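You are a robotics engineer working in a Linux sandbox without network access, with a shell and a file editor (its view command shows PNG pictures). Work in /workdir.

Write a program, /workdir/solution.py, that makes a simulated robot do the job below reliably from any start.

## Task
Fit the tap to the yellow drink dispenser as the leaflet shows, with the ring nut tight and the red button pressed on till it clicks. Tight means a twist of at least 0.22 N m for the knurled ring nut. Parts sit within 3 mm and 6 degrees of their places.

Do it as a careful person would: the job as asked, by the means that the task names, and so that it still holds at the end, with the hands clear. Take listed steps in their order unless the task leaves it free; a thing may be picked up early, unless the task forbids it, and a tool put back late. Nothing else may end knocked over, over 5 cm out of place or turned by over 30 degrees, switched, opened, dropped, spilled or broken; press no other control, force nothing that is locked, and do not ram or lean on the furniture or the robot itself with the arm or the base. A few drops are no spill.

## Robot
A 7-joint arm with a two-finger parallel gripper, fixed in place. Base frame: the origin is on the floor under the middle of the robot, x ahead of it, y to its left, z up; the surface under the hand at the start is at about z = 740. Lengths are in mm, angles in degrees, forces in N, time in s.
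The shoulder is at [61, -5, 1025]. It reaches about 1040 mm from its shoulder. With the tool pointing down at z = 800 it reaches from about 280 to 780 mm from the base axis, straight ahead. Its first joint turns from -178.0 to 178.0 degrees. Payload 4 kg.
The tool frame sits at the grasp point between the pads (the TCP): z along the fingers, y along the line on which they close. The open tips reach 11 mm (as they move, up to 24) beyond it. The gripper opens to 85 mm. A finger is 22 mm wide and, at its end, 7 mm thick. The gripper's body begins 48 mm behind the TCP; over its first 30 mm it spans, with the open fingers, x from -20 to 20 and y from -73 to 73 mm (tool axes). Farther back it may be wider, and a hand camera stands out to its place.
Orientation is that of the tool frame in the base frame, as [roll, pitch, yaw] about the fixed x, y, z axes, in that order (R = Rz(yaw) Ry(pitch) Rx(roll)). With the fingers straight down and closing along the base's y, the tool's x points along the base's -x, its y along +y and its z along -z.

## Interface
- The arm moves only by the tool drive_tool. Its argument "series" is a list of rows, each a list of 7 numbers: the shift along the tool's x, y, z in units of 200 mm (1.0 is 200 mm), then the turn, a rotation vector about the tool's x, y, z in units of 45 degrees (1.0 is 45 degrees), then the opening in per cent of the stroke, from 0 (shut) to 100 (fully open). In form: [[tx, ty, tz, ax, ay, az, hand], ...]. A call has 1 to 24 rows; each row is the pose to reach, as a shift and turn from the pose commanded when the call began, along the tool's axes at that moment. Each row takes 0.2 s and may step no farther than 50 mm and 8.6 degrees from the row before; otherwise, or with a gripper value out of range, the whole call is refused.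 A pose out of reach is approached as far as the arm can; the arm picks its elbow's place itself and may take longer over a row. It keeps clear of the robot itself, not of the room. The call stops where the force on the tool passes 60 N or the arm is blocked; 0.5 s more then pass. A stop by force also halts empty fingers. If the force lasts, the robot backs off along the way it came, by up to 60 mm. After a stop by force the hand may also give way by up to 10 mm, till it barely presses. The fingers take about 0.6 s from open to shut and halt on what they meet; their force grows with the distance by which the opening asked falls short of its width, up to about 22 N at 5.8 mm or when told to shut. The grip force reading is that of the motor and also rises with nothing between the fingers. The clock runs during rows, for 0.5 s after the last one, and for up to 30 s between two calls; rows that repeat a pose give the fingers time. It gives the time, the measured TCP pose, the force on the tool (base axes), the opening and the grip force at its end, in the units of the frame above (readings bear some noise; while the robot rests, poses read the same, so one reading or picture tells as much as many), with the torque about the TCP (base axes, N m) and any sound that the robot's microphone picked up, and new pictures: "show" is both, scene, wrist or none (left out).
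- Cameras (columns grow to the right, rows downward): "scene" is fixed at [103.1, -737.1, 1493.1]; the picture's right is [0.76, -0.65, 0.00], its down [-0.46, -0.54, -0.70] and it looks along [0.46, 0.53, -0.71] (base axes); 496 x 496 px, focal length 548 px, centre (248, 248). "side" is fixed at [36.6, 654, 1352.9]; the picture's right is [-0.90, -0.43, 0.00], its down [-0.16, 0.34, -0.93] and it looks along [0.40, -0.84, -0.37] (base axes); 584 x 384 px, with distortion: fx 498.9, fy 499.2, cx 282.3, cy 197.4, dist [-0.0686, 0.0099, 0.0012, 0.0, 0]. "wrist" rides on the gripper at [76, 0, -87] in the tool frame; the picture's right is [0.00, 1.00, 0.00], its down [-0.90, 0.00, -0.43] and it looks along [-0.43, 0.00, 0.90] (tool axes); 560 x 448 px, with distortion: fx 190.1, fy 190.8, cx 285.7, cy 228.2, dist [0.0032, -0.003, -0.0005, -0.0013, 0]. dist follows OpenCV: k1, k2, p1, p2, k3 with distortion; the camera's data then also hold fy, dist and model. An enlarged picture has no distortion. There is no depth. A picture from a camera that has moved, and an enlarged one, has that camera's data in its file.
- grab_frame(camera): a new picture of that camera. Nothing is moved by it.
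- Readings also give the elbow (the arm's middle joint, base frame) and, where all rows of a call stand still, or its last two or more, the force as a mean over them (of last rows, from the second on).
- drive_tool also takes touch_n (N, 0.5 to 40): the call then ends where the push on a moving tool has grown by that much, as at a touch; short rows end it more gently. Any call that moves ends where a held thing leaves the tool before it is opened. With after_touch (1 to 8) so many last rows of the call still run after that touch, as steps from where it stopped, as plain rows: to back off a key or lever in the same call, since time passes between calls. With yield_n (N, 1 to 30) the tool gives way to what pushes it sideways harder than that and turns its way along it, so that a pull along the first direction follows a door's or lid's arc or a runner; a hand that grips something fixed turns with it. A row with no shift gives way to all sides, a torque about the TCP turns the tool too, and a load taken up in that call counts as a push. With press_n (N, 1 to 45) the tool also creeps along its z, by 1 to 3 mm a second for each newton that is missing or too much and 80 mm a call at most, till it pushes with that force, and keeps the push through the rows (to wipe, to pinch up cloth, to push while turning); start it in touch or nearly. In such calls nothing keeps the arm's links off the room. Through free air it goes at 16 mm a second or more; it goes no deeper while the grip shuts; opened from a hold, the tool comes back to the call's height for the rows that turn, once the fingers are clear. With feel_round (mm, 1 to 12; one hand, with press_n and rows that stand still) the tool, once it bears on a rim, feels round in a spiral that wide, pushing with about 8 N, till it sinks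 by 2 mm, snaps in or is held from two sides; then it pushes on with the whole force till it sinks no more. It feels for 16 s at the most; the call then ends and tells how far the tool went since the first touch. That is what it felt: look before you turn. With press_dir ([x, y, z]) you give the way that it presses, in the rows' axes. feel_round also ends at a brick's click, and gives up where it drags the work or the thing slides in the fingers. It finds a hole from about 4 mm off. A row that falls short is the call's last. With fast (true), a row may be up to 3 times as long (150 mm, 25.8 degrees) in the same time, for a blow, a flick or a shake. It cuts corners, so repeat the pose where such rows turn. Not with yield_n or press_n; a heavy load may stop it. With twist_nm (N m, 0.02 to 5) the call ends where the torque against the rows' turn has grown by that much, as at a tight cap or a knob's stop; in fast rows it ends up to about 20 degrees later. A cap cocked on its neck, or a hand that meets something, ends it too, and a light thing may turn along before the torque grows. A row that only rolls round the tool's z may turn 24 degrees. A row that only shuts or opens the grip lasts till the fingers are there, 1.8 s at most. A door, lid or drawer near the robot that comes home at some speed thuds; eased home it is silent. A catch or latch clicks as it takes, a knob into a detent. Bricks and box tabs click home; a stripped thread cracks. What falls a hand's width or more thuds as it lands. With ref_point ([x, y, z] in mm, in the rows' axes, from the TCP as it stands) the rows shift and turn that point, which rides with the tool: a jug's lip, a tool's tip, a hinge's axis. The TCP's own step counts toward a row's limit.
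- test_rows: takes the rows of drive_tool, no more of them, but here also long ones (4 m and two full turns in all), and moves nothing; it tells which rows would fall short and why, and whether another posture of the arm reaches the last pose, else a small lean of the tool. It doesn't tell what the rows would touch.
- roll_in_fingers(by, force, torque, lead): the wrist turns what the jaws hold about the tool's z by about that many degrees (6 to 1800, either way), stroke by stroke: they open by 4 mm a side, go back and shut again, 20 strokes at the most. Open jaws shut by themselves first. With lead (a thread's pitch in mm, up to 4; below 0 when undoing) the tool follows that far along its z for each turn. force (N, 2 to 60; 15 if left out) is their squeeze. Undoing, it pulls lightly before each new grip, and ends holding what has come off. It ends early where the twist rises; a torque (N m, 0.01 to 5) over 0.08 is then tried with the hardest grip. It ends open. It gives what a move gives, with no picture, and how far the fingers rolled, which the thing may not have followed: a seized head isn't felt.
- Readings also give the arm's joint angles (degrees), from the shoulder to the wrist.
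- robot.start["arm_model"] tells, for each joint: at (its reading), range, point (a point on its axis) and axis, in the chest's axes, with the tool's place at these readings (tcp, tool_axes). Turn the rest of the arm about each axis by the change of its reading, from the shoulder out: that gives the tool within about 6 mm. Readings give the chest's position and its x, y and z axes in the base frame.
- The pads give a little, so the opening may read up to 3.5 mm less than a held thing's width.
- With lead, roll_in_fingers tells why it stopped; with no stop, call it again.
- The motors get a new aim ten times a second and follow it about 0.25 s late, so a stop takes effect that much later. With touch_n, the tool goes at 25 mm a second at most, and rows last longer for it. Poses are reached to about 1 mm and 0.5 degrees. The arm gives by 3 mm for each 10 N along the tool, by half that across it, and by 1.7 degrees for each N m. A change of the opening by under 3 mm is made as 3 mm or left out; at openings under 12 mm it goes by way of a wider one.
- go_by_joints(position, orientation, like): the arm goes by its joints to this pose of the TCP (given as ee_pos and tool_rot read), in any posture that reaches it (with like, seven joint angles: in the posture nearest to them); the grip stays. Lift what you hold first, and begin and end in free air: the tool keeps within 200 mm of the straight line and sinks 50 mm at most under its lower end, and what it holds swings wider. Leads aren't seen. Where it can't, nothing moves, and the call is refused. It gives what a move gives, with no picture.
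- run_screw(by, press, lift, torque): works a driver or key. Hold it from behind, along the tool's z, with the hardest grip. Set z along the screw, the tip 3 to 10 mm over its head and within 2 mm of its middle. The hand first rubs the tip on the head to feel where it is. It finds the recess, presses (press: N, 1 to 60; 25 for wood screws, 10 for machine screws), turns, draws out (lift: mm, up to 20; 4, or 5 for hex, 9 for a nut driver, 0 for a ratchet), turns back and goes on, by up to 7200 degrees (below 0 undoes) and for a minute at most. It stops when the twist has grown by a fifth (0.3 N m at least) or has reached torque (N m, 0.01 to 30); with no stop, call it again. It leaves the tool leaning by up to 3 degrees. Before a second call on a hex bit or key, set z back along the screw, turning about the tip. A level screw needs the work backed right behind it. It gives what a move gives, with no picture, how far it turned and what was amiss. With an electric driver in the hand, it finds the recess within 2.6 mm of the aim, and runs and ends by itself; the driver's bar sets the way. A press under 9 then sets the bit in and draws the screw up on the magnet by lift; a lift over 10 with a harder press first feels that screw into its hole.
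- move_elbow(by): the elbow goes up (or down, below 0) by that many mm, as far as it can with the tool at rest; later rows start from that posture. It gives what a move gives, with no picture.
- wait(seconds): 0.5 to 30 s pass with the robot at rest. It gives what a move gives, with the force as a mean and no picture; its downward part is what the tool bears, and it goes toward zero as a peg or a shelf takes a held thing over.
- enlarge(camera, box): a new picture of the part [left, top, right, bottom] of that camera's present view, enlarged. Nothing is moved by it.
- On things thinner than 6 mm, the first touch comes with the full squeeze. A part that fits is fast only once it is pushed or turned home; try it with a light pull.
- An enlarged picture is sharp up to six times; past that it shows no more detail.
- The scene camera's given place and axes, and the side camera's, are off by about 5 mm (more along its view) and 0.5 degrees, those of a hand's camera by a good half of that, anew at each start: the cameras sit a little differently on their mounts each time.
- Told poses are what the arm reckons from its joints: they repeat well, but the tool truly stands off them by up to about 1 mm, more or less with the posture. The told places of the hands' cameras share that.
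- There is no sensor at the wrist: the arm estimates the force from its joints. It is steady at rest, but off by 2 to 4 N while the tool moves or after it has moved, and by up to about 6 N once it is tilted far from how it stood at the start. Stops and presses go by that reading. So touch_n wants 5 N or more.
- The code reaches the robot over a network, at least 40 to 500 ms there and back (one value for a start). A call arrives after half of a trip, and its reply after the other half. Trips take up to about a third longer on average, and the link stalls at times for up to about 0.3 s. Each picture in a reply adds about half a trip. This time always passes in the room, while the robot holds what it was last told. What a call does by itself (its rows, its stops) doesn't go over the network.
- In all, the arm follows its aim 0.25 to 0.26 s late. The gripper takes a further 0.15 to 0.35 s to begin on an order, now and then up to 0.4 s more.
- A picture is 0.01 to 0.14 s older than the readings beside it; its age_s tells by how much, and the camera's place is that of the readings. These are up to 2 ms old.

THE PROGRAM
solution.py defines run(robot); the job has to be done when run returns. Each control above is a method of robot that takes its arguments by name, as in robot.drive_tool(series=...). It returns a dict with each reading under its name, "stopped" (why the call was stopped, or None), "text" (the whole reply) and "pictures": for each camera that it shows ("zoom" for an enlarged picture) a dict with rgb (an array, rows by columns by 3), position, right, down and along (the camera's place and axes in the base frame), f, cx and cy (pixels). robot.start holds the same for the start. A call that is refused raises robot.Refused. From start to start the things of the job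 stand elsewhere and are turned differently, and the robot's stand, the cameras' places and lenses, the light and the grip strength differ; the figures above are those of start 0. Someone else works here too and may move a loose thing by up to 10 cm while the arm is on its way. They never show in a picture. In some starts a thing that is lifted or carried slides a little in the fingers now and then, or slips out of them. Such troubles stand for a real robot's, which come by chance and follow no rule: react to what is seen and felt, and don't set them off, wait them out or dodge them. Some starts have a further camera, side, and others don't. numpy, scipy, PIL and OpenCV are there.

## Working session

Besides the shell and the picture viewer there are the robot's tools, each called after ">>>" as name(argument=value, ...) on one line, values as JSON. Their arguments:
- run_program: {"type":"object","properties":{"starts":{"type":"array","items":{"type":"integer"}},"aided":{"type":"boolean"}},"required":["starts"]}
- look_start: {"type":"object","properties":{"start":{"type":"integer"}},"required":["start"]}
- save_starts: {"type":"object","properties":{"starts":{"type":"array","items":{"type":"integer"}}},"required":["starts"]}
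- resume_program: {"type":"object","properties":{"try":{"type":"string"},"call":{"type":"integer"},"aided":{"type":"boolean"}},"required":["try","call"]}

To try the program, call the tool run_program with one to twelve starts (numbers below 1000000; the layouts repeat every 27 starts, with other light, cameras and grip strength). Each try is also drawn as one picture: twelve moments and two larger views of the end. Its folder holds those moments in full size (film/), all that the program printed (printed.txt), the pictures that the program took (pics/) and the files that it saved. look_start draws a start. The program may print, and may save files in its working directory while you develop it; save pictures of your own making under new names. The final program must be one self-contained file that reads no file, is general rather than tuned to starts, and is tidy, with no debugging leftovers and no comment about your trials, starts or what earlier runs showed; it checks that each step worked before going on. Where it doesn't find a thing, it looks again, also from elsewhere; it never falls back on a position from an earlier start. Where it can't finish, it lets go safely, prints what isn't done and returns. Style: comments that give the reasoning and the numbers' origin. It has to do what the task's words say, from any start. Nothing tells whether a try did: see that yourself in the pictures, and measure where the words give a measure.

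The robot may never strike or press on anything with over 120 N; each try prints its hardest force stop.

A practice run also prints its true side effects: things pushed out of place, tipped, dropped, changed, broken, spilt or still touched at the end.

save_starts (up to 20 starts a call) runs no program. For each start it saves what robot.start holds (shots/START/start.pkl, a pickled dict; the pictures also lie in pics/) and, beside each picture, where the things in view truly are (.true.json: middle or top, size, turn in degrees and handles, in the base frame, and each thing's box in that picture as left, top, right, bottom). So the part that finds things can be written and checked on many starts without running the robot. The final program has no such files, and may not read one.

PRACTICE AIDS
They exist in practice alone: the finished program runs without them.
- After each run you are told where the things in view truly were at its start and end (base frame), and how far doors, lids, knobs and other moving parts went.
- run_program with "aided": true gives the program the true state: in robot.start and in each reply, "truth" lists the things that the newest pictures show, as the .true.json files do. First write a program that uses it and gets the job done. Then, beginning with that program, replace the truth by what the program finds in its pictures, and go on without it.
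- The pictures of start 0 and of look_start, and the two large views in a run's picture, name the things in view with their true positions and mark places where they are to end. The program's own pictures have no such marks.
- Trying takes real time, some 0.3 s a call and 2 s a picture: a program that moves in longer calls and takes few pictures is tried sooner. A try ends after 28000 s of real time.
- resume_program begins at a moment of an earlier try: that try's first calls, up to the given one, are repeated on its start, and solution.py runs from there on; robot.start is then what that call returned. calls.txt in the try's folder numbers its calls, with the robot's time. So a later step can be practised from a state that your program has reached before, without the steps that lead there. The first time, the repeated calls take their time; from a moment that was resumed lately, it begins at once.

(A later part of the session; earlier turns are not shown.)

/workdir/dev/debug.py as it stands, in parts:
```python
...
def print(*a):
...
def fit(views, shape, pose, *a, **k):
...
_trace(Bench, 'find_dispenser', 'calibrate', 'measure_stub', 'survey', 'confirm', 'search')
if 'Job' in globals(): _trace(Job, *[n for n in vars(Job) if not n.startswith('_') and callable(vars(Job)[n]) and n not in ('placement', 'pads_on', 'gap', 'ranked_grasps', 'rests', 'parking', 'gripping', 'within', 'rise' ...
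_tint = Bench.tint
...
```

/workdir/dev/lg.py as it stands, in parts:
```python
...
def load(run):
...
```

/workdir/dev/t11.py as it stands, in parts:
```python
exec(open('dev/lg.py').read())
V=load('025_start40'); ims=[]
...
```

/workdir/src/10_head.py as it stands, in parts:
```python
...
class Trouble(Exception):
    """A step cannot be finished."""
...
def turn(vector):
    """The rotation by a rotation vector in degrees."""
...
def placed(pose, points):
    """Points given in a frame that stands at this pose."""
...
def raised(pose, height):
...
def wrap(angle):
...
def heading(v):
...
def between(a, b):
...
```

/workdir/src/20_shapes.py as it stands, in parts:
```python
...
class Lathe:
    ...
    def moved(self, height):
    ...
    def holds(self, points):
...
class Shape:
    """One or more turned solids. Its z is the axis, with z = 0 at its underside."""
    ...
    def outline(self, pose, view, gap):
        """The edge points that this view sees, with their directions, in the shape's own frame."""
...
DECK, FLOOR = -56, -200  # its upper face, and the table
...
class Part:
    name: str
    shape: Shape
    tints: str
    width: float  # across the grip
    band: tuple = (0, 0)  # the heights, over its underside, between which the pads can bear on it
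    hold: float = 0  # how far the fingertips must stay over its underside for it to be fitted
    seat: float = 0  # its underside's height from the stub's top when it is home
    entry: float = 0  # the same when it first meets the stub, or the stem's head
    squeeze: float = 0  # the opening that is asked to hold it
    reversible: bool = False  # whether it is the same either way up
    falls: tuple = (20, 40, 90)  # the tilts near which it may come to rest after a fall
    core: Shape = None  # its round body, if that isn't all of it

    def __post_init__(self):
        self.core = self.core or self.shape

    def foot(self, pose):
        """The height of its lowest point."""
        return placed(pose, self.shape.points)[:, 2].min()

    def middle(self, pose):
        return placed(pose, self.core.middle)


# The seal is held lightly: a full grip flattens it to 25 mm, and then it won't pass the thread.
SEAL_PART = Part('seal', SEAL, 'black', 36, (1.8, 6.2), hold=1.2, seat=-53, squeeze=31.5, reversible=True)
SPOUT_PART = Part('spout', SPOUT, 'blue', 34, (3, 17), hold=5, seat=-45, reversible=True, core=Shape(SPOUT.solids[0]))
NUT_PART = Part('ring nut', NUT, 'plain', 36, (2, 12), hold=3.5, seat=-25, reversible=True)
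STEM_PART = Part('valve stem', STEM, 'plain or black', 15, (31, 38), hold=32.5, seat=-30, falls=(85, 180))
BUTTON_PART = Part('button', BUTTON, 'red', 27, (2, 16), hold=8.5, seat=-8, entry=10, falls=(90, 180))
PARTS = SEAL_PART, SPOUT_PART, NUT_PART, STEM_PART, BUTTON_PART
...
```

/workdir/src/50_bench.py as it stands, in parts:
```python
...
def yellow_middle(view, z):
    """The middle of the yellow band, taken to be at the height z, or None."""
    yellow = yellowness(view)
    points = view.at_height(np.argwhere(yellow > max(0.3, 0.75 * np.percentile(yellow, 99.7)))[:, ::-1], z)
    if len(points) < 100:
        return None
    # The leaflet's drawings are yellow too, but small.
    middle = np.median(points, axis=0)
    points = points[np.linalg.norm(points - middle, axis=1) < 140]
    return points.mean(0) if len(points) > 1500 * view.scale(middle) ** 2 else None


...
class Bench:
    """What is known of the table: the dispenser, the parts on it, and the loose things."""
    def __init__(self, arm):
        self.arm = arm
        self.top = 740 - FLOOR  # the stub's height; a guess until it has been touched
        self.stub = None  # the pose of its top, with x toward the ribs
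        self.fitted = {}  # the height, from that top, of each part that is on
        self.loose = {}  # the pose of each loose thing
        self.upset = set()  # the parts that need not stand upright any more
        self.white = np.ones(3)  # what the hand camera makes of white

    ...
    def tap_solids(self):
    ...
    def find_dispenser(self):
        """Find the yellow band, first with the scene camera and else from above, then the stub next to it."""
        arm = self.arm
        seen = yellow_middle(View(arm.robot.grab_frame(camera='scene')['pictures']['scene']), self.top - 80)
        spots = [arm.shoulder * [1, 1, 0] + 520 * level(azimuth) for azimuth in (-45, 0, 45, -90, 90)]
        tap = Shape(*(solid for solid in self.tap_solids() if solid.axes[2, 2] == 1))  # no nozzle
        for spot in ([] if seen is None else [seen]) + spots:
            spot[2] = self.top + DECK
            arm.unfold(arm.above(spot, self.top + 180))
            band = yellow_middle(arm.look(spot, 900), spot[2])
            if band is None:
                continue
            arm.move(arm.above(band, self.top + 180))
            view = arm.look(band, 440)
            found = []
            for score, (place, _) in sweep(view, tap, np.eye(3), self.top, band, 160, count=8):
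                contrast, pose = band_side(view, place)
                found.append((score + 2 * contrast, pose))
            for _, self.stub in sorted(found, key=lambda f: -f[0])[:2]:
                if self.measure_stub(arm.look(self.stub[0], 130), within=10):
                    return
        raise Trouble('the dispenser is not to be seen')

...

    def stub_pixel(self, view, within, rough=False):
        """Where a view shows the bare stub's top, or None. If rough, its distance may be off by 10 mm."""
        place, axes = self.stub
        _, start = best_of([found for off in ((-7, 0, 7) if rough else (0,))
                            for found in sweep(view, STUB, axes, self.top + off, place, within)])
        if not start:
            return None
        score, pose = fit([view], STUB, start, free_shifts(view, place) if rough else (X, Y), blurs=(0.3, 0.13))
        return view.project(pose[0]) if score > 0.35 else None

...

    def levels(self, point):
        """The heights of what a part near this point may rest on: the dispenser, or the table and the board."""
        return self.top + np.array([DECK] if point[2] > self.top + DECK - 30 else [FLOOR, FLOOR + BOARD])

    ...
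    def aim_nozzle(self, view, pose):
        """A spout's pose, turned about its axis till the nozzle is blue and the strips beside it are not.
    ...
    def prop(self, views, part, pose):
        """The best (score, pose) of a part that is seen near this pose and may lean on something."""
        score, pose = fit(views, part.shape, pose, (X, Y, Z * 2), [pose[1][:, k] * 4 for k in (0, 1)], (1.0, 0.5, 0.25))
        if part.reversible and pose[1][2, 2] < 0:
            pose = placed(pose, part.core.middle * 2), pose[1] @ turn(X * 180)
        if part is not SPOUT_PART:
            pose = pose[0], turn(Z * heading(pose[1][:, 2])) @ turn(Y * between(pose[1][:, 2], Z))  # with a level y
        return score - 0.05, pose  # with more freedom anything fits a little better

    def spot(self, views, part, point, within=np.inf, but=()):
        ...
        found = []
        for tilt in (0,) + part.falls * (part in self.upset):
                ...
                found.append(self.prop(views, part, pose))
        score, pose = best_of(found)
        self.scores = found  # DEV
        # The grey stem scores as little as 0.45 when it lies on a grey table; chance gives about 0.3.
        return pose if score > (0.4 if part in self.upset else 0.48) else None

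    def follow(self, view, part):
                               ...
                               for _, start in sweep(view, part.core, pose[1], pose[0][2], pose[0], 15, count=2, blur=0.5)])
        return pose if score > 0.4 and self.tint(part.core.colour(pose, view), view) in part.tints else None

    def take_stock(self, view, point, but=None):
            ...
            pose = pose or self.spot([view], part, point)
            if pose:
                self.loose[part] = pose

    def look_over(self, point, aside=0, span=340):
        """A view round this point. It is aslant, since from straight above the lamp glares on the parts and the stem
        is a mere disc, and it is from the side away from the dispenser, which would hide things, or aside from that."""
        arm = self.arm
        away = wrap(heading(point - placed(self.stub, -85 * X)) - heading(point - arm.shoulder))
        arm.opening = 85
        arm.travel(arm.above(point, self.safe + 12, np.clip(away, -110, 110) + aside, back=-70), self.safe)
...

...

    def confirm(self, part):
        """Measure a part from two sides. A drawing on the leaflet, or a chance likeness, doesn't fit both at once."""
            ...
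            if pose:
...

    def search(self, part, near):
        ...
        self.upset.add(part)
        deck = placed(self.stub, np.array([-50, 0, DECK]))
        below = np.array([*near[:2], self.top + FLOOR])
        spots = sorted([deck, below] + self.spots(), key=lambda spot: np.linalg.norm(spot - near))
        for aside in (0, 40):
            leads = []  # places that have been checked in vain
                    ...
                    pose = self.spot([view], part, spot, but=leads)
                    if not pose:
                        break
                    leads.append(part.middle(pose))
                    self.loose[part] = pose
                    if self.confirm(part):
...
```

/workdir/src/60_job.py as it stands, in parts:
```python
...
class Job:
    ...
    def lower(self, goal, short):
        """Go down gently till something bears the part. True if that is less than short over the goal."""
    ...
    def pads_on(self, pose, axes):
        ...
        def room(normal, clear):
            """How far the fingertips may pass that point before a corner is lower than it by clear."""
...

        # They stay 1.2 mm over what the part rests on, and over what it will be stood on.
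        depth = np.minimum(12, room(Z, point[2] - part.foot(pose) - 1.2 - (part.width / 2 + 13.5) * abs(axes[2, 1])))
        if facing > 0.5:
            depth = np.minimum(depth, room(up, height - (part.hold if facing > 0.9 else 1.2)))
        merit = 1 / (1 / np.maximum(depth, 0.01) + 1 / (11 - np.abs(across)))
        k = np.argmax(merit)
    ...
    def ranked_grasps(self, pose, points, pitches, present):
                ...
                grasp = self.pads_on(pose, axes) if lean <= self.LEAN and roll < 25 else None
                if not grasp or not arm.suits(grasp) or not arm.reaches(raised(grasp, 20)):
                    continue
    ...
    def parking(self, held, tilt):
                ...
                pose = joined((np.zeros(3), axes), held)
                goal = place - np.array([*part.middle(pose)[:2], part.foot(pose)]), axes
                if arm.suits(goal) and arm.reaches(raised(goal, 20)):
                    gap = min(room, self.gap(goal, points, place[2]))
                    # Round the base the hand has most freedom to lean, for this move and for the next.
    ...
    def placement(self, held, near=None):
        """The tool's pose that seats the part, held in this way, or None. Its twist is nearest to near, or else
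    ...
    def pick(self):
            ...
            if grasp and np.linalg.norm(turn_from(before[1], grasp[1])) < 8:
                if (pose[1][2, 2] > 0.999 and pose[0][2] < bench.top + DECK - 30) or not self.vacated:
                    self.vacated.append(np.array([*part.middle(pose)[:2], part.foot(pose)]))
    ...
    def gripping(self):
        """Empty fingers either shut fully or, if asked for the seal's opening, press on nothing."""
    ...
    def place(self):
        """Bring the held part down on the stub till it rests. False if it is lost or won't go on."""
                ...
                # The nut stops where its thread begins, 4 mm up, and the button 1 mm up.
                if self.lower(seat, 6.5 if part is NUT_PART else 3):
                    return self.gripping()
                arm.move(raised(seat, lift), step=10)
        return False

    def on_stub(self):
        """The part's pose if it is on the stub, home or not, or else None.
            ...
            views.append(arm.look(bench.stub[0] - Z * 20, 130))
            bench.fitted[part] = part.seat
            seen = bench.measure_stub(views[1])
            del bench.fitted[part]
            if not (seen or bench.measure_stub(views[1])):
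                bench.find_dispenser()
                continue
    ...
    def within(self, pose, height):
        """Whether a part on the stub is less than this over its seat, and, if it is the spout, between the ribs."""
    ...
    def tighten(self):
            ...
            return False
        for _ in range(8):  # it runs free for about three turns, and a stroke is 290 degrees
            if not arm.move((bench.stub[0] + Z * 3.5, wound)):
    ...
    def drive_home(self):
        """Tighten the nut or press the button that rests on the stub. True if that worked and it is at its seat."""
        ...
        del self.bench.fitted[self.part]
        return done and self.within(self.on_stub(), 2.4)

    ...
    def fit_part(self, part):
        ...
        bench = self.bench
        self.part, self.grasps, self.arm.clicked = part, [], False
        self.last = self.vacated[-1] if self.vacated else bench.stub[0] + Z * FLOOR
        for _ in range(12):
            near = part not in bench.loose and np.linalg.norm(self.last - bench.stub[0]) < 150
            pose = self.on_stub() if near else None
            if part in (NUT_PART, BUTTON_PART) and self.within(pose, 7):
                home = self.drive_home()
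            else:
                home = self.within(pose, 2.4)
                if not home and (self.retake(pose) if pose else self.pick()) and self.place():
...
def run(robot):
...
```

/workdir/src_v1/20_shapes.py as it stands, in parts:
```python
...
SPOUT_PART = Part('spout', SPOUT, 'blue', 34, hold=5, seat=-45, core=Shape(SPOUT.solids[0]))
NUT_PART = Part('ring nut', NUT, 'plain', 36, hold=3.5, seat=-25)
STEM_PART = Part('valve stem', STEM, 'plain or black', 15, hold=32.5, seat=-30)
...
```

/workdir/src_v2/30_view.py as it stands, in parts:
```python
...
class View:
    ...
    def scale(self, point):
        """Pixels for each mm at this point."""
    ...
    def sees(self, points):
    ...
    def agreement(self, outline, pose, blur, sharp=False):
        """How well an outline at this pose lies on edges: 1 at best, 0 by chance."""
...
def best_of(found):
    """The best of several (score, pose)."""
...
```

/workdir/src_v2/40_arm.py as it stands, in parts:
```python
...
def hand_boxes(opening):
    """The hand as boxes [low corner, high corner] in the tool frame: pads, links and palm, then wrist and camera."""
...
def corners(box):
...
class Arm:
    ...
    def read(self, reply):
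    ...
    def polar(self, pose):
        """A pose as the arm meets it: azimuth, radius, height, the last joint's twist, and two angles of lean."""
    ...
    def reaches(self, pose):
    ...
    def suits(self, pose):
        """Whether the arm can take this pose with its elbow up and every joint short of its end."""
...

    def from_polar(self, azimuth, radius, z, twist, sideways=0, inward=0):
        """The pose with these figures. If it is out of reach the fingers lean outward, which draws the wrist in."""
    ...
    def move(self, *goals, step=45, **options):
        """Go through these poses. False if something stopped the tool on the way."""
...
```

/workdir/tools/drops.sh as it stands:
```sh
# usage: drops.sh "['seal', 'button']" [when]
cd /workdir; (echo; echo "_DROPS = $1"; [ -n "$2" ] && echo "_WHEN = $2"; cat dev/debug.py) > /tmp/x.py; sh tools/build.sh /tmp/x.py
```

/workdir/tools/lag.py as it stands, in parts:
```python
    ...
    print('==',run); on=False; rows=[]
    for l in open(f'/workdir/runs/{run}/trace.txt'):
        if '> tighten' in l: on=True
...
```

View /tmp/a.png

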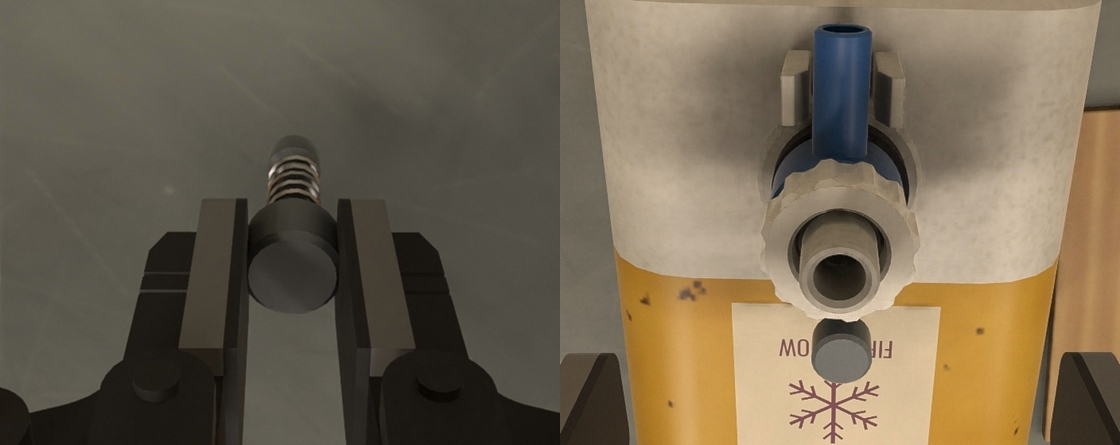

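```bash
cd /workdir && python - <<'E'
def sub(p, *pairs):
    s=open(p).read()
    for a,b in zip(pairs[::2],pairs[1::2]):
        assert s.count(a)==1,(p,a,s.count(a))
        s=s.replace(a,b)
    open(p,'w').write(s)
open('tools/sub.py','w').write('''def sub(p, *pairs):
    s=open(p).read()
    for a,b in zip(pairs[::2],pairs[1::2]):
        assert s.count(a)==1,(p,a,s.count(a))
        s=s.replace(a,b)
    open(p,'w').write(s)
def between_(p, a, b, new):
    s=open(p).read(); i=s.index(a); j=s.index(b,i) if b else len(s)
    open(p,'w').write(s[:i]+new+s[j:])
''')
sub('src/20_shapes.py',
"    reversible: bool = False  # whether it is the same either way up\n","    reversible: bool = False  # whether it fits either way up\n    likeness: float = 0.52  # the least score that counts as seeing it; chance gives 0.3 to 0.4\n",
"""        return placed(pose, self.core.middle)
""","""        return placed(pose, self.core.middle)

    def turned_over(self, pose):
        return placed(pose, 2 * self.core.middle), pose[1] @ turn(X * 180)
""",
"hold=3.5, seat=-25, reversible=True)","hold=3.5, seat=-25)",
"seat=-30, falls=(85, 180))","seat=-30, likeness=0.42, falls=(85, 180))")
sub('src/40_arm.py',
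"""    def from_polar(""","""    def comes_down_to(self, pose, height):
        \"\"\"Whether the arm can come straight down to this pose from this height.\"\"\"
        over = self.from_polar(*self.polar(raised(pose, height - pose[0][2])))
        return self.suits(pose) and self.reaches(raised(pose, 20)) and self.suits(over)

    def from_polar(""")
sub('src/50_bench.py',
"""        if part.reversible and pose[1][2, 2] < 0:
            pose = placed(pose, part.core.middle * 2), pose[1] @ turn(X * 180)
""","""        if part.reversible and pose[1][2, 2] < 0:
            pose = part.turned_over(pose)
""",
"""        # The grey stem scores as little as 0.45 when it lies on a grey table; chance gives about 0.3.
        return pose if score > (0.4 if part in self.upset else 0.48) else None
""","""        return pose if score > part.likeness + 0.06 * (part not in self.upset) else None
""",
"return pose if score > 0.4 and self.tint","return pose if score > part.likeness - 0.05 and self.tint",
"""        is a mere disc, and it is from the side away from the dispenser, which would hide things, or aside from that.\"\"\"
        arm = self.arm
        away = wrap(heading(point - placed(self.stub, -85 * X)) - heading(point - arm.shoulder))
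""","""        is a mere disc, and it is from the side away from what would hide things, or aside from that.\"\"\"
        arm = self.arm
        hider = self.stub[0] if self.on_deck(point) else placed(self.stub, -85 * X)
        away = wrap(heading(point - hider) - heading(point - arm.shoulder))
""",
"""    def levels(self, point):""","""    def on_deck(self, point):
        return point[2] > self.top + DECK - 30

    def levels(self, point):""",
"[DECK] if point[2] > self.top + DECK - 30 else","[DECK] if self.on_deck(point) else",
"""            if pose:
                self.loose[part] = pose
                return True
            # It may""","""            if pose:
                # The nut looks the same either way up, so which way it lies is kept from what was known.
                inverted = part is NUT_PART and between(pose[1][:, 2], self.loose[part][1][:, 2]) > 120
                self.loose[part] = part.turned_over(pose) if inverted else pose
                return True
            # It may""",
"""        deck = placed(self.stub, np.array([-50, 0, DECK]))
        below = np.array([*near[:2], self.top + FLOOR])
        spots = sorted([deck, below] + self.spots(), key=lambda spot: np.linalg.norm(spot - near))
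""","""        deck = placed(self.stub, np.array([(-30, -30, DECK), (-30, 30, DECK)]))  # the tap hides a strip from each side
        below = np.array([*near[:2], self.top + FLOOR])
        spots = sorted([*deck, below, *self.spots()], key=lambda spot: np.linalg.norm(spot - near))
""",
"""    def stub_pixel(""","""    def on_stub(self, views, part):
        \"\"\"The pose of a part that all these views show on the stub, home or not, or None.\"\"\"
        found = []
        for height in np.arange(part.seat, part.entry + 3, 4):
            shape = Shape(*part.core.solids, hidden_by=[solid.moved(-height) for solid in self.tap_solids()])
            _, pose = fit(views, shape, raised(self.stub, height), (X, Y, Z * 2), blurs=(1.0, 0.5, 0.25))
            if np.linalg.norm((pose[0] - self.stub[0])[:2]) < 2.5 and abs(pose[0][2] - self.top - height) < 3:
                found.append((min(view.agreement(shape.outline(pose, view, 1), pose, 0.25 * view.scale(pose[0]))
                                  for view in views), pose))
        score, pose = best_of(found)
        self.scores = found  # DEV
        if score > 0.55:
            return self.aim_nozzle(views[-1], pose) if part is SPOUT_PART else pose
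        return None

    def stub_pixel(""")
s=open('src/60_job.py').read()
a=s.index("            found = []\n            for height in np.arange(part.seat"); b=s.index("        return None\n\n    def within")
s=s[:a]+"""            pose = bench.on_stub(views, part)
            if pose:
                return pose
"""+s[b:]
open('src/60_job.py','w').write(s)
sub('src/60_job.py',
"""        # They stay 1.2 mm over what the part rests on, and over what it will be stood on.""","""        # They stay 1.2 mm over what the part rests on, and over what will be under it on the dispenser.""",
"""        if facing > 0.5:
            depth = np.minimum(depth, room(up, height - (part.hold if facing > 0.9 else 1.2)))
""","""        if facing > 0.9:
            depth = np.minimum(depth, room(up, height - part.hold))
""",
"if not grasp or not arm.suits(grasp) or not arm.reaches(raised(grasp, 20)):","if not grasp or not arm.comes_down_to(grasp, self.bench.safe):",
"""                goal = place - np.array([*part.middle(pose)[:2], part.foot(pose)]), axes
                if arm.suits(goal) and arm.reaches(raised(goal, 20)):
""","""                tips = corners(hand_boxes(part.width)[0]) @ axes[2]  # they may come down before the part does
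                goal = place - np.array([*part.middle(pose)[:2], min(part.foot(pose), tips.min())]), axes
                if arm.comes_down_to(goal, self.bench.safe):
""",
"if (pose[1][2, 2] > 0.999 and pose[0][2] < bench.top + DECK - 30) or not self.vacated:","if (pose[1][2, 2] > 0.999 and not bench.on_deck(pose[0])) or not self.vacated:",
"""        score, pose = best_of(found)
        if score < 0.45:
            return False
""","""        # End on, any turned shape fits its own circles fairly well, so a large change has to fit clearly better.
        score, pose = max(found, key=lambda f: f[0] - 0.005 * between(f[1][1][:, 2], axes[:, 2]), default=(0, None))
        if score < 0.42:
            return False
""",
"""                if self.lower(seat, 6.5 if part is NUT_PART else 3):
                    return self.gripping()
                arm.move(raised(seat, lift), step=10)
""","""                rests = self.lower(seat, 6.5 if part is NUT_PART else 3)
                if not self.holds():
                    break
                if part is NUT_PART and arm.pose[0][2] < seat[0][2] + 1.2:  # upside down it slides past the thread
                    self.held = part.turned_over(self.held)
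                elif rests:
                    return True
                arm.move(raised(seat, lift), step=10)
                seat = self.placement(self.held)
""",
"""                home = self.drive_home()
""","""                home, drives = self.drive_home(), drives + 1
""",
"""        for _ in range(12):
            near =""","""        drives = 0
        for _ in range(14):
            near =""",
"""                bench.fitted[part] = part.seat
                return
""","""                bench.fitted[part] = part.seat
                return
            if drives == 3:
                break
""")
E
cat > dev/t12.py <<'E'
exec(open('dev/lg.py').read())
import os,re
from multiprocessing import Pool
NAME={p.name:p for p in PARTS}
def job(run):
    V=load(run); out=[]; T=open(f'runs/{run}/trace.txt').read().split('\n'); seen=set()
    for i,l in enumerate(T):
        if not l.startswith('  > on_stub'): continue
        n=next(int(x.split()[1]) for x in T[i:] if x.startswith('    fit')); vs=V[n-1:n+1]; part=NAME[vs[0].l['part']]
        res=next(x for x in T[i:] if x.startswith('  < on_stub'))
        if (part,res[:17]) in seen or len([1 for p,_ in seen if p is part])>1: continue
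        seen.add((part,res[:17]))
        b=Bench(None); b.stub,b.top,b.white=V[min(n+1,len(V)-1)].l['bench']; k=PARTS.index(part); txt=run[2:3]+run[9:]+' '
        for j in (k,k+1)[:5-k]:
            b.fitted={p:p.seat for p in PARTS[:j]}; b.on_stub(vs,PARTS[j]); s,p=best_of(b.scores)
            txt+='%s %.2f %s | '%(PARTS[j].name[-4:],s,p and round(p[0][2]-b.top-PARTS[j].seat,1))
        out.append(txt+res[12:])
    return out
runs=[r for r in sorted(os.listdir('runs')) if r[:3] in('025',)]
with Pool(2) as P: R=P.map(job,runs,1)
for o in R: print('\n'.join(o))
E
OMP_NUM_THREADS=1 python dev/t12.py
```

```text
536 seal 0.88 -0.8 | pout -0.04 29.8 | [ 0.07  0.28 -0.77] 0.0
536 pout 0.82 -0.7 |  nut -0.03 16.4 | [ 0.16  0.43 -0.71] 4.0
536  nut 0.68 -0.2 | stem 0.31 23.5 | [ 0.42  0.25 -0.17] 0.0
536  nut 0.64 -0.6 | stem 0.26 23.1 | [-0.13 -0.65 -0.55] 0.0
537 seal 0.09 30.9 | pout 0.14 15.7 | None
537 seal 0.84 0.3 | pout 0.04 45.9 | [ 0.13 -0.36  0.33] 0.0
537 pout 0.02 43.5 |  nut 0.00 None | None
537 pout 0.88 1.0 |  nut 0.14 19.5 | [0.2  0.33 0.97] 0.0
537  nut 0.00 14.5 | stem 0.22 19.0 | None
537  nut 0.65 5.3 | stem 0.26 22.9 | [0.01 0.02 5.22] 0.0
537 stem 0.37 22.8 | tton 0.02 5.8 | [ 0.74 -0.82 22.85] 0.0
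537 stem 0.26 23.7 | tton 0.16 6.5 | [ 2.07  1.   24.83] 0.0
538 seal 0.25 34.8 | pout 0.25 15.4 | None
540 seal 0.84 0.3 | pout -0.02 31.6 | [ 0.05 -0.59  0.47] 0.0
540 pout 0.00 None |  nut 0.00 None | None
540 pout 0.80 0.2 |  nut 0.00 18.0 | [-0.53 -0.36  0.31] 0.0
540  nut 0.72 4.3 | stem 0.21 1.0 | [ 0.05 -0.07  4.28] 0.0
540  nut 0.66 -0.5 | stem 0.20 23.5 | [-0.   -0.   -0.49] 0.0
540 stem 0.67 1.5 | tton -0.03 6.4 | [ 0.32 -0.64 -0.5 ] 0.0
540 tton 0.89 1.6 | [ 0.05 -0.14  1.59] 0.0
```

```bash
cd /workdir && python - <<'E'
exec(open('tools/sub.py').read())
between_('src/50_bench.py','    def confirm(',None,'''    def confirm(self, part, pose):
        """Measure a part that seems to be at this pose from two sides, and note it. False if it isn't there.

        A drawing on the leaflet, or a chance likeness, doesn't fit both views at once."""
        point = part.middle(pose)
        views = [self.look_over(point, aside, 150) for aside in (-45, 45)]
        found = self.spot([v for v in views if v.sees(placed(pose, part.core.points)).mean() > 0.5], part, point, 25)
        if found:
            # The nut looks the same either way up, so which way it lies is kept from what was known.
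            inverted = part is NUT_PART and between(found[1][:, 2], pose[1][:, 2]) > 120
            # Whatever else was noted in this very place was a mistake.
            self.loose = {p: at for p, at in self.loose.items() if np.linalg.norm(p.middle(at) - part.middle(found)) > 15}
            self.loose[part] = part.turned_over(found) if inverted else found
        return bool(found)

    def search(self, part, near):
        """Make sure of a part's place. If it isn't where it was, look for it outward from there or from this point."""
        known = self.loose.pop(part, None)
        if known and self.confirm(part, known):
            return
        near = part.middle(known) if known else near
        self.upset.add(part)
        deck = placed(self.stub, np.array([(-30, -30, DECK), (-30, 30, DECK)]))  # the tap hides a strip from each side
        below = np.array([*near[:2], self.top + FLOOR])
        spots = sorted([*deck, below, *self.spots()], key=lambda spot: np.linalg.norm(spot - near))
        for aside in (0, 40):
            for spot in spots:
                view = self.look_over(spot, aside)
                for _ in range(3):
                    pose = self.spot([view], part, spot, but=self.leads)
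                    if not pose:
                        break
                    if self.confirm(part, pose):
                        return
                    self.leads.append(part.middle(pose))
            self.leads = []
        raise Trouble(f'the {part.name} is not to be seen')


''')
sub('src/50_bench.py',
"        self.white = np.ones(3)  #","        self.leads = []  # places where the part that is wanted only seemed to be\n        self.white = np.ones(3)  #",
"        if score > 0.55:\n","        if score > 0.5:  # 0.65 to 0.9 if it is there, and under 0.4 if not\n")
sub('src/60_job.py',
"""            if not pose:
                self.grasps.append(grasp)
                return False
""","""            if not pose:
                bench.leads.append(part.middle(bench.loose.pop(part)))
                return False
""",
"self.part, self.grasps, self.arm.clicked = part, [], False","self.part, self.grasps, self.arm.clicked, bench.leads = part, [], False, []",
"self.within(self.on_stub(), 2.4)","self.within(self.on_stub(), 3)",
"self.within(pose, 2.4)","self.within(pose, 3)",
"for _ in range(8):  # it runs free","for _ in range(7):  # it runs free")
sub('dev/debug.py',"'rests', 'parking',","'rests', 'parking', 'lower', 'holds', 'let_go',")
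E
sh tools/drops.sh "['seal','spout','ring nut','valve stem','button']"
```

```text
1542 solution.py
```

>>> run_program(starts=[36,37,38,29], aided=true)

```text
start 36: the program ran to its end; ended at 1598 s after 640 calls; force stops 0; side effects: none; picture: runs/026_start36/film.png
truly, at the start (base frame, mm): drink dispenser middle [459.0, -67.0, 840.0], turned -47.0 degrees; tap seal middle [385.0, -296.0, 752.0], turned -95.0 degrees; tap spout middle [443.0, -323.0, 758.0], turned -95.0 degrees; valve stem middle [499.0, -471.0, 760.0], turned -106.0 degrees; knurled ring nut middle [393.0, -464.0, 747.0], turned 60.0 degrees; tap button middle [509.0, -357.0, 759.0], turned 126.0 degrees; dispenser leaflet middle [772.0, -144.0, 873.0], turned -92.0 degrees; tap parts board middle [444.0, -339.0, 752.0], turned -95.0 degrees
truly, at the end (base frame, mm): drink dispenser middle [460.0, -66.0, 840.0], turned -46.0 degrees; tap seal middle [518.0, -128.0, 891.0], turned -61.0 degrees; tap spout middle [527.0, -138.0, 905.0], turned -49.0 degrees; valve stem middle [518.0, -128.0, 930.0], turned 178.0 degrees; knurled ring nut middle [518.0, -128.0, 922.0], turned 74.0 degrees; tap button middle [518.0, -128.0, 944.0], turned 144.0 degrees; dispenser leaflet middle [772.0, -144.0, 873.0], turned -92.0 degrees; tap parts board middle [443.0, -339.0, 752.0], turned -95.0 degrees
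The tap is fitted.
pick DROP(z980 [409, -259, 752] t27) place! ok pick DROP(z974 [526, -140, 905] t0) place! on_stub | pick DROP(z982 [478, -278, 755] t0) place! ok pick DROP(z1005 [500, -106, 904] t0) place! on_stub! ok pick DROP(z999 [487, -214, 756] t73) place! on_stub! pick! pick place! set_down pick place! set_down pick place! set_down ok
END real 1094 s, 625 calls, 169 looks

start 37: the program ran to its end; ended at 1032 s after 600 calls; force stops 0; side effects: none; picture: runs/026_start37/film.png
truly, at the start (base frame, mm): drink dispenser middle [265.0, -489.0, 840.0], turned -48.0 degrees; tap seal middle [93.0, -520.0, 752.0], turned -135.0 degrees; tap spout middle [119.0, -578.0, 758.0], turned -135.0 degrees; valve stem middle [38.0, -692.0, 760.0], turned -136.0 degrees; knurled ring nut middle [3.0, -659.0, 747.0], turned -46.0 degrees; tap button middle [165.0, -622.0, 759.0], turned 172.0 degrees
truly, at the end (base frame, mm): drink dispenser middle [287.0, -455.0, 840.0], turned -86.0 degrees; tap seal middle [292.0, -540.0, 891.0], turned -141.0 degrees; tap spout middle [293.0, -554.0, 905.0], turned -87.0 degrees; valve stem middle [293.0, -541.0, 930.0], turned -37.0 degrees; knurled ring nut middle [293.0, -540.0, 922.0], turned -41.0 degrees; tap button middle [293.0, -540.0, 944.0], turned -101.0 degrees; dispenser leaflet middle [563.0, -605.0, 873.0], turned -144.0 degrees; tap parts board middle [109.0, -591.0, 752.0], turned -135.0 degrees
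The tap is fitted.
pick DROP(z980 [235, -517, 888] t0) place! on_stub! ok pick DROP(z978 [263, -490, 894] t180) place! on_stub! ok pick DROP(z984 [281, -530, 891] t0) place! on_stub! pick place on_stub drive_home! on_stub on_stub drive_home | pick DROP(z1009 [278, -496, 904] t0) place! on_stub! pick! on_stub! ok pick DROP(z984 [293, -540, 945] t0) place! on_stub on_stub drive_home |
END real 652 s, 585 calls, 142 looks

start 38: the program ran to its end; ended at 1060 s after 495 calls; force stops 0; side effects: none; picture: runs/026_start38/film.png
truly, at the start (base frame, mm): drink dispenser middle [432.0, -95.0, 840.0], turned -80.0 degrees; tap seal middle [400.0, -352.0, 752.0], turned -92.0 degrees; tap spout middle [460.0, -376.0, 758.0], turned -92.0 degrees; valve stem middle [448.0, -434.0, 768.0], turned 157.0 degrees; knurled ring nut middle [440.0, -512.0, 747.0], turned -114.0 degrees; tap button middle [513.0, -368.0, 759.0], turned -139.0 degrees; tap parts board middle [461.0, -392.0, 752.0], turned -92.0 degrees
truly, at the end (base frame, mm): drink dispenser middle [434.0, -96.0, 840.0], turned -81.0 degrees; tap seal middle [447.0, -181.0, 891.0], turned -18.0 degrees; tap spout middle [449.0, -195.0, 905.0], turned -82.0 degrees; valve stem middle [447.0, -181.0, 930.0], turned 35.0 degrees; knurled ring nut middle [447.0, -181.0, 922.0], turned 70.0 degrees; tap button middle [447.0, -181.0, 944.0], turned 66.0 degrees; dispenser leaflet middle [745.0, -114.0, 873.0], turned -72.0 degrees; tap parts board middle [461.0, -392.0, 752.0], turned -91.0 degrees
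The tap is fitted.
pick DROP(z977 [440, -119, 888] t0) place! on_stub! ok pick DROP(z980 [437, -117, 894] t0) place! on_stub! ok pick DROP(z861 [433, -499, 747] t0) place! ok pick DROP(z974 [447, -434, 768] t0) place! ok pick DROP(z998 [486, -218, 895] t0) place! on_stub! ok
END real 606 s, 480 calls, 116 looks

start 29: the program ran to its end; ended at 655 s after 232 calls; force stops 0; side effects: none; picture: runs/026_start29/film.png
truly, at the start (base frame, mm): drink dispenser middle [521.0, -163.0, 840.0], turned -80.0 degrees; tap seal middle [433.0, -402.0, 752.0], turned -90.0 degrees; tap spout middle [493.0, -424.0, 758.0], turned -90.0 degrees; valve stem middle [520.0, -545.0, 760.0], turned -39.0 degrees; knurled ring nut middle [453.0, -513.0, 755.0], turned 94.0 degrees; tap button middle [564.0, -435.0, 759.0], turned 8.0 degrees
truly, at the end (base frame, mm): drink dispenser middle [521.0, -163.0, 840.0], turned -80.0 degrees; tap seal middle [535.0, -247.0, 891.0], turned 145.0 degrees; tap spout middle [537.0, -447.0, 758.0], turned 62.0 degrees; valve stem middle [520.0, -545.0, 760.0], turned -39.0 degrees; knurled ring nut middle [453.0, -513.0, 755.0], turned 93.0 degrees; tap button middle [566.0, -436.0, 759.0], turned 12.0 degrees; tap parts board middle [495.0, -440.0, 752.0], turned -90.0 degrees; dispenser leaflet middle [794.0, -205.0, 873.0], turned -83.0 degrees
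truly, parts that move: brown mailer right front ear turns from 90 (shut) to 0 (open) degrees: -0 at the start, -0 to -0 on the way, -0 at the end; brown mailer front wall turns from 90 (shut) to 0 (open) degrees: 0 at the start, 0 to 0 on the way, 0 at the end; brown mailer left front ear turns from 90 (shut) to 0 (open) degrees: -0 at the start, -0 to -0 on the way, -0 at the end
Not finished: the hand cannot get at the spout. Still to be fitted: spout, ring nut, valve stem, button.
pick DROP(z974 [529, -216, 890] t6) place! on_stub! ok pick DROP(z985 [537, -447, 758] t180) place! on_stub! pick! pick! pick! pick!
END real 533 s, 226 calls, 77 looks
```

```bash
cd /workdir && awk '/> drive_home ring/{f=1} f{print} /< drive_home True/{exit}' runs/026_start37/trace.txt > /tmp/t.txt; grep -v '^      #\|    fit' /tmp/t.txt | cut -c1-150 | head -60; awk '/> stroke/{printf "\nSTROKE "} /^      #/{gsub(/[][,]/,""); printf "%s/%s/%s  ", $7,$10,$16}' /tmp/t.txt | tail -3
```

```text
  > drive_home ring nut #255
  > tighten ring nut #255
  > measure_stub  #259
  < measure_stub True [ 335.99 -562.11  940.53] -46.0 
  > stroke ring nut #264
  < stroke False
  > measure_stub  #289
  < measure_stub True [ 335.94 -562.    940.53] -46.0 
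  > stroke ring nut #294
  < stroke False
  > measure_stub  #319
  < measure_stub True [ 336.51 -562.94  940.53] -46.5 
  > stroke ring nut #321
  < stroke False
  > measure_stub  #346
  < measure_stub True [ 336.66 -563.07  940.53] -46.5 
  > stroke ring nut #351
  < stroke False
  > measure_stub  #385
  < measure_stub True [ 335.21 -563.    940.53] -57.8 
  > stroke ring nut #388
  < stroke False
  > measure_stub  #408
  < measure_stub False [ 335.21 -563.    940.53] -57.8 
  < tighten False
  < drive_home False
  > on_stub ring nut #408
  > measure_stub  #413
  < measure_stub False [ 335.21 -563.    940.53] -57.8 
  > measure_stub  #413
  < measure_stub False [ 335.21 -563.    940.53] -57.8 
  > find_dispenser  #413
  > measure_stub  #420
  < measure_stub True [ 291.12 -541.1   940.53] -87.0 
  < find_dispenser None [ 291.12 -541.1   940.53] -87.0 
  > measure_stub  #425
  < measure_stub True [ 291.19 -541.23  940.53] -87.0 
  < on_stub [ 0.09  0.09 -0.25] 0.0
  > drive_home ring nut #425
  > tighten ring nut #425
  > measure_stub  #429
  < measure_stub True [ 291.36 -541.25  940.53] -87.0 
  > stroke ring nut #434
  < stroke True
  < tighten True
  > on_stub ring nut #441
  > measure_stub  #446
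  < measure_stub True [ 292.4  -540.71  940.53] -86.8 
  < on_stub [ 0.03  0.05 -0.48] 0.0
  < drive_home True
STROKE 944.2/81.5/0.01  944.2/77.3/0.02  944.1/61.4/0.0  944.0/45.4/-0.02  943.9/29.3/-0.04  943.9/13.5/0.14  943.7/-2.4/-0.06  943.6/-18.5/0.04  943.5/-34.6/-0.04  943.4/-50.6/0.0  943.3/-66.8/-0.05  943.2/-82.4/-0.06  943.0/-98.5/-0.06  942.9/-114.6/-0.01  942.8/-130.2/0.15  942.7/-134.0/0.18  942.4/-138.0/0.23  941.8/-142.2/0.18  941.4/-146.0/0.14  940.9/-150.3/0.13  940.6/-154.3/-0.04  940.0/-170.0/0.28  940.0/-173.9/0.26  939.9/-178.0/0.2  939.6/177.9/0.05  939.4/173.6/0.12  938.8/157.8/0.19  938.8/153.8/0.42  938.7/149.8/0.18  938.9/150.0/0.03  943.2/150.0/-0.11  943.5/-48.0/-0.09  943.9/81.4/-0.07  944.0/81.3/-0.06  943.9/81.3/-0.15  943.9/81.3/-0.1  
STROKE 943.8/81.4/-0.14  943.6/77.7/0.19  943.1/73.4/0.15  941.5/57.8/0.21  941.2/53.9/0.21  940.8/49.6/0.13  940.2/33.6/0.16  939.3/17.4/0.1  938.9/1.4/0.11  938.8/-14.4/0.33  938.9/-18.3/0.24  938.9/-34.7/0.15  938.4/-50.8/0.33  938.8/-66.6/0.16  938.1/-82.8/-0.01  943.4/-82.8/-0.16  943.5/-82.8/-0.15  944.6/81.2/-0.13  944.7/81.0/-0.12  995.4/76.1/-0.05  995.4/76.1/-0.06  995.5/76.2/-0.1  1121.4/75.4/-0.21  1120.7/-73.1/-0.02  1120.5/-63.8/0.0  994.5/-26.8/0.0  994.7/-26.9/0.0  995.1/-26.9/0.02  974.9/78.0/-0.07  943.2/78.0/0.0  943.5/78.0/0.0  943.5/78.0/0.0  943.5/78.0/0.01  943.6/78.0/-0.02  943.8/78.0/-0.02  943.8/78.5/-0.01  
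STROKE 943.8/78.5/0.02  943.2/74.8/0.05  941.4/59.3/0.35  940.9/54.9/0.25  940.7/51.0/0.14  940.7/50.9/-0.21  942.9/51.4/0.0  995.4/51.4/0.05  995.5/51.4/0.06  995.2/51.4/-0.06  
```

```bash
cd /workdir && grep -v "^      #\|    fit\|  > \|measure_stub\|< search" runs/026_start29/trace.txt | awk '/DROP.*985/{f=1} f' | cut -c1-170 | grep -v "spot \[[0-9]*\] " | head -40; echo; grep -v "^      #\|    fit\|  > \|measure_stub\|< search\|< hover True\|< take True\|< pick True" runs/026_start36/trace.txt | awk '/DROP.*999/{f=1} f' | cut -c1-170 | grep -v "spot \[[0-9]*\] " | head -50
```

```text
  DROP DROP(z985 [537, -447, 758] t180)
  < inspect False
  < place False
  < on_stub None
    spot [51, 52] spout 0.89@0[ 530 -460  758] 0.77@0[ 530 -460  757] 0.73@11[ 529 -459  758]
  < confirm True [ 530.35 -459.94  748.37] axis [0. 0. 1.]
  < choose_grasp [ 530.85 -457.78  777.81] polar [121.21  -8.55  -5.18] pitch 10
  < hover True
  < choose_grasp [ 531.06 -458.07  777.81] polar [121.12  -8.56  -5.17] pitch 10
  < take False
  < pick False
    spot [55, 56] spout 0.90@0[ 530 -460  758] 0.75@8[ 530 -459  758] 0.73@7[ 530 -460  758]
  < confirm True [ 530.45 -460.02  748.37] axis [0. 0. 1.]
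  < choose_grasp [ 531.23 -457.95  777.81] polar [-66.32  -9.16  -4.02] pitch 10
  < hover True
  < choose_grasp [ 531.25 -456.73  778.31] polar [-58.85 -12.84  -7.76] pitch 15
  < hover True
  < choose_grasp [ 531.27 -457.    778.31] polar [-58.81 -12.83  -7.77] pitch 15
  < take False
  < pick False
    spot [61, 62] spout 0.89@0[ 530 -460  758] 0.73@11[ 529 -459  758] 0.62@20[ 528 -457  755]
  < confirm True [ 530.14 -459.83  748.37] axis [0. 0. 1.]
  < choose_grasp [ 530.64 -457.68  777.81] polar [121.23  -8.55  -5.18] pitch 10
  < hover True
  < choose_grasp [ 530.96 -457.82  777.81] polar [121.    -8.57  -5.15] pitch 10
  < take False
  < pick False
    spot [65, 66] spout 0.88@0[ 530 -460  758] 0.75@7[ 530 -459  758] 0.60@20[ 528 -458  755]
  < confirm True [ 530.35 -459.9   748.37] axis [0. 0. 1.]
  < choose_grasp [ 533.45 -454.14  778.75] polar [105.53 -24.09  -6.69] pitch 25
  < hover True
  < choose_grasp [ 530.28 -461.52  777.12] polar [-50.87   3.88   3.16] pitch 5
  < hover True
  < choose_grasp [ 529.69 -462.21  777.81] polar [-65.64   9.11   4.12] pitch 10
  < hover True
  < choose_grasp [ 527.83 -462.16  778.31] polar [-95.7   14.93  -1.49] pitch 15
  < pick False
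    spot [73, 74] spout 0.89@0[ 530 -460  758] 0.76@8[ 531 -460  758] 0.74@11[ 529 -459  758]
  < confirm True [ 530.24 -460.01  748.37] axis [0. 0. 1.]
  < choose_grasp [ 528.53 -461.41  777.81] polar [-96.     9.95  -1.05] pitch 10

  DROP DROP(z999 [487, -214, 756] t73)
  < inspect False
  < place False
  < on_stub None
    spot [118, 119] button 0.62@0[ 485 -216  752] 0.54@89[ 488 -216  768] 0.52@173[ 485 -216  747]
  < confirm True [ 485.2  -215.97  740.1 ] axis [0. 0. 1.]
  < choose_grasp [ 482.8  -219.1   774.55] polar [-100.13   24.61   -4.4 ] pitch 25
  < pick False
  < confirm False
    spot [142, 143] button 0.74@90[ 484 -214  754] 0.73@87[ 485 -214  754] 0.49@0[ 485 -216  752]
  < confirm True [ 476.09 -222.38  753.6 ] axis [0.72 0.69 0.  ]
  < choose_grasp [ 471.85 -226.42  764.83] polar [ 72.31  47.64 -15.19] pitch 140
  < choose_grasp [ 472.22 -226.42  764.83] polar [ 72.42  47.66 -15.1 ] pitch 140
  < inspect True [-3.94  0.21 11.31] axis [0.65 0.   0.76] x [-0.76  0.    0.65] n 4
  < place False
  < set_down None
    spot [147, 148] button 0.70@90[ 384 -296  762] 0.68@90[ 384 -296  762] 0.51@0[ 382 -300  752]
  < confirm True [ 376.3  -304.44  761.6 ] axis [0.67 0.74 0.  ]
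  < choose_grasp [ 384.68 -295.22  774.35] polar [ 89.98 -10.     0.  ] pitch 80
  < choose_grasp [ 384.83 -294.71  774.35] polar [ 89.74 -10.     0.04] pitch 80
  < inspect True [-10.74   0.18  14.65] axis [ 0.98 -0.   -0.17] x [ 0.17 -0.    0.98] n 4
  < place False
  < set_down None
    spot [152, 153] button 0.70@90[ 386 -297  762] 0.69@90[ 386 -297  762] 0.47@0[ 387 -295  760]
  < confirm True [ 393.65 -288.42  762.13] axis [-0.67 -0.74  0.01]
  < choose_grasp [ 377.05 -306.73  772.44] polar [91.84 54.5   1.75] pitch 35
  < choose_grasp [ 377.23 -306.83  772.44] polar [91.94 54.49  1.85] pitch 35
  < inspect True [ 6.31  0.15 26.64] axis [-0.58  0.   -0.82] x [-0.82 -0.    0.58] n 4
  < place False
  < set_down None
    spot [157, 158] button 0.90@0[ 386 -297  760] 0.81@177[ 386 -298  758] 0.79@180[ 386 -297  760]
  < confirm True [ 385.74 -296.9   748.1 ] axis [0. 0. 1.]
  < choose_grasp [ 385.74 -296.9   780.1 ] polar [-92.68   0.    -0.  ] pitch 0
  < choose_grasp [ 385.62 -296.92  780.1 ] polar [-92.67   0.    -0.  ] pitch 0
  < inspect True [-0.43  0.   31.91] axis [ 0.  0. -1.] x [-0.71 -0.71 -0.  ] n 4
  < inspect True [-0.36 -0.31 32.08] axis [-0.01  0.   -1.  ] x [-0.71 -0.71  0.  ] n 5
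  < inspect True [-0.3   0.08 32.15] axis [-0.  0. -1.] x [-0.71 -0.71  0.  ] n 6
  < place True
  < on_stub [-0.05 -0.1   1.37] 0.0
  < press_button True
  < on_stub [ 0.02 -0.04  0.29] 0.0
  < drive_home True
  < fit_part None
The tap is fitted.
  < withdraw None
```

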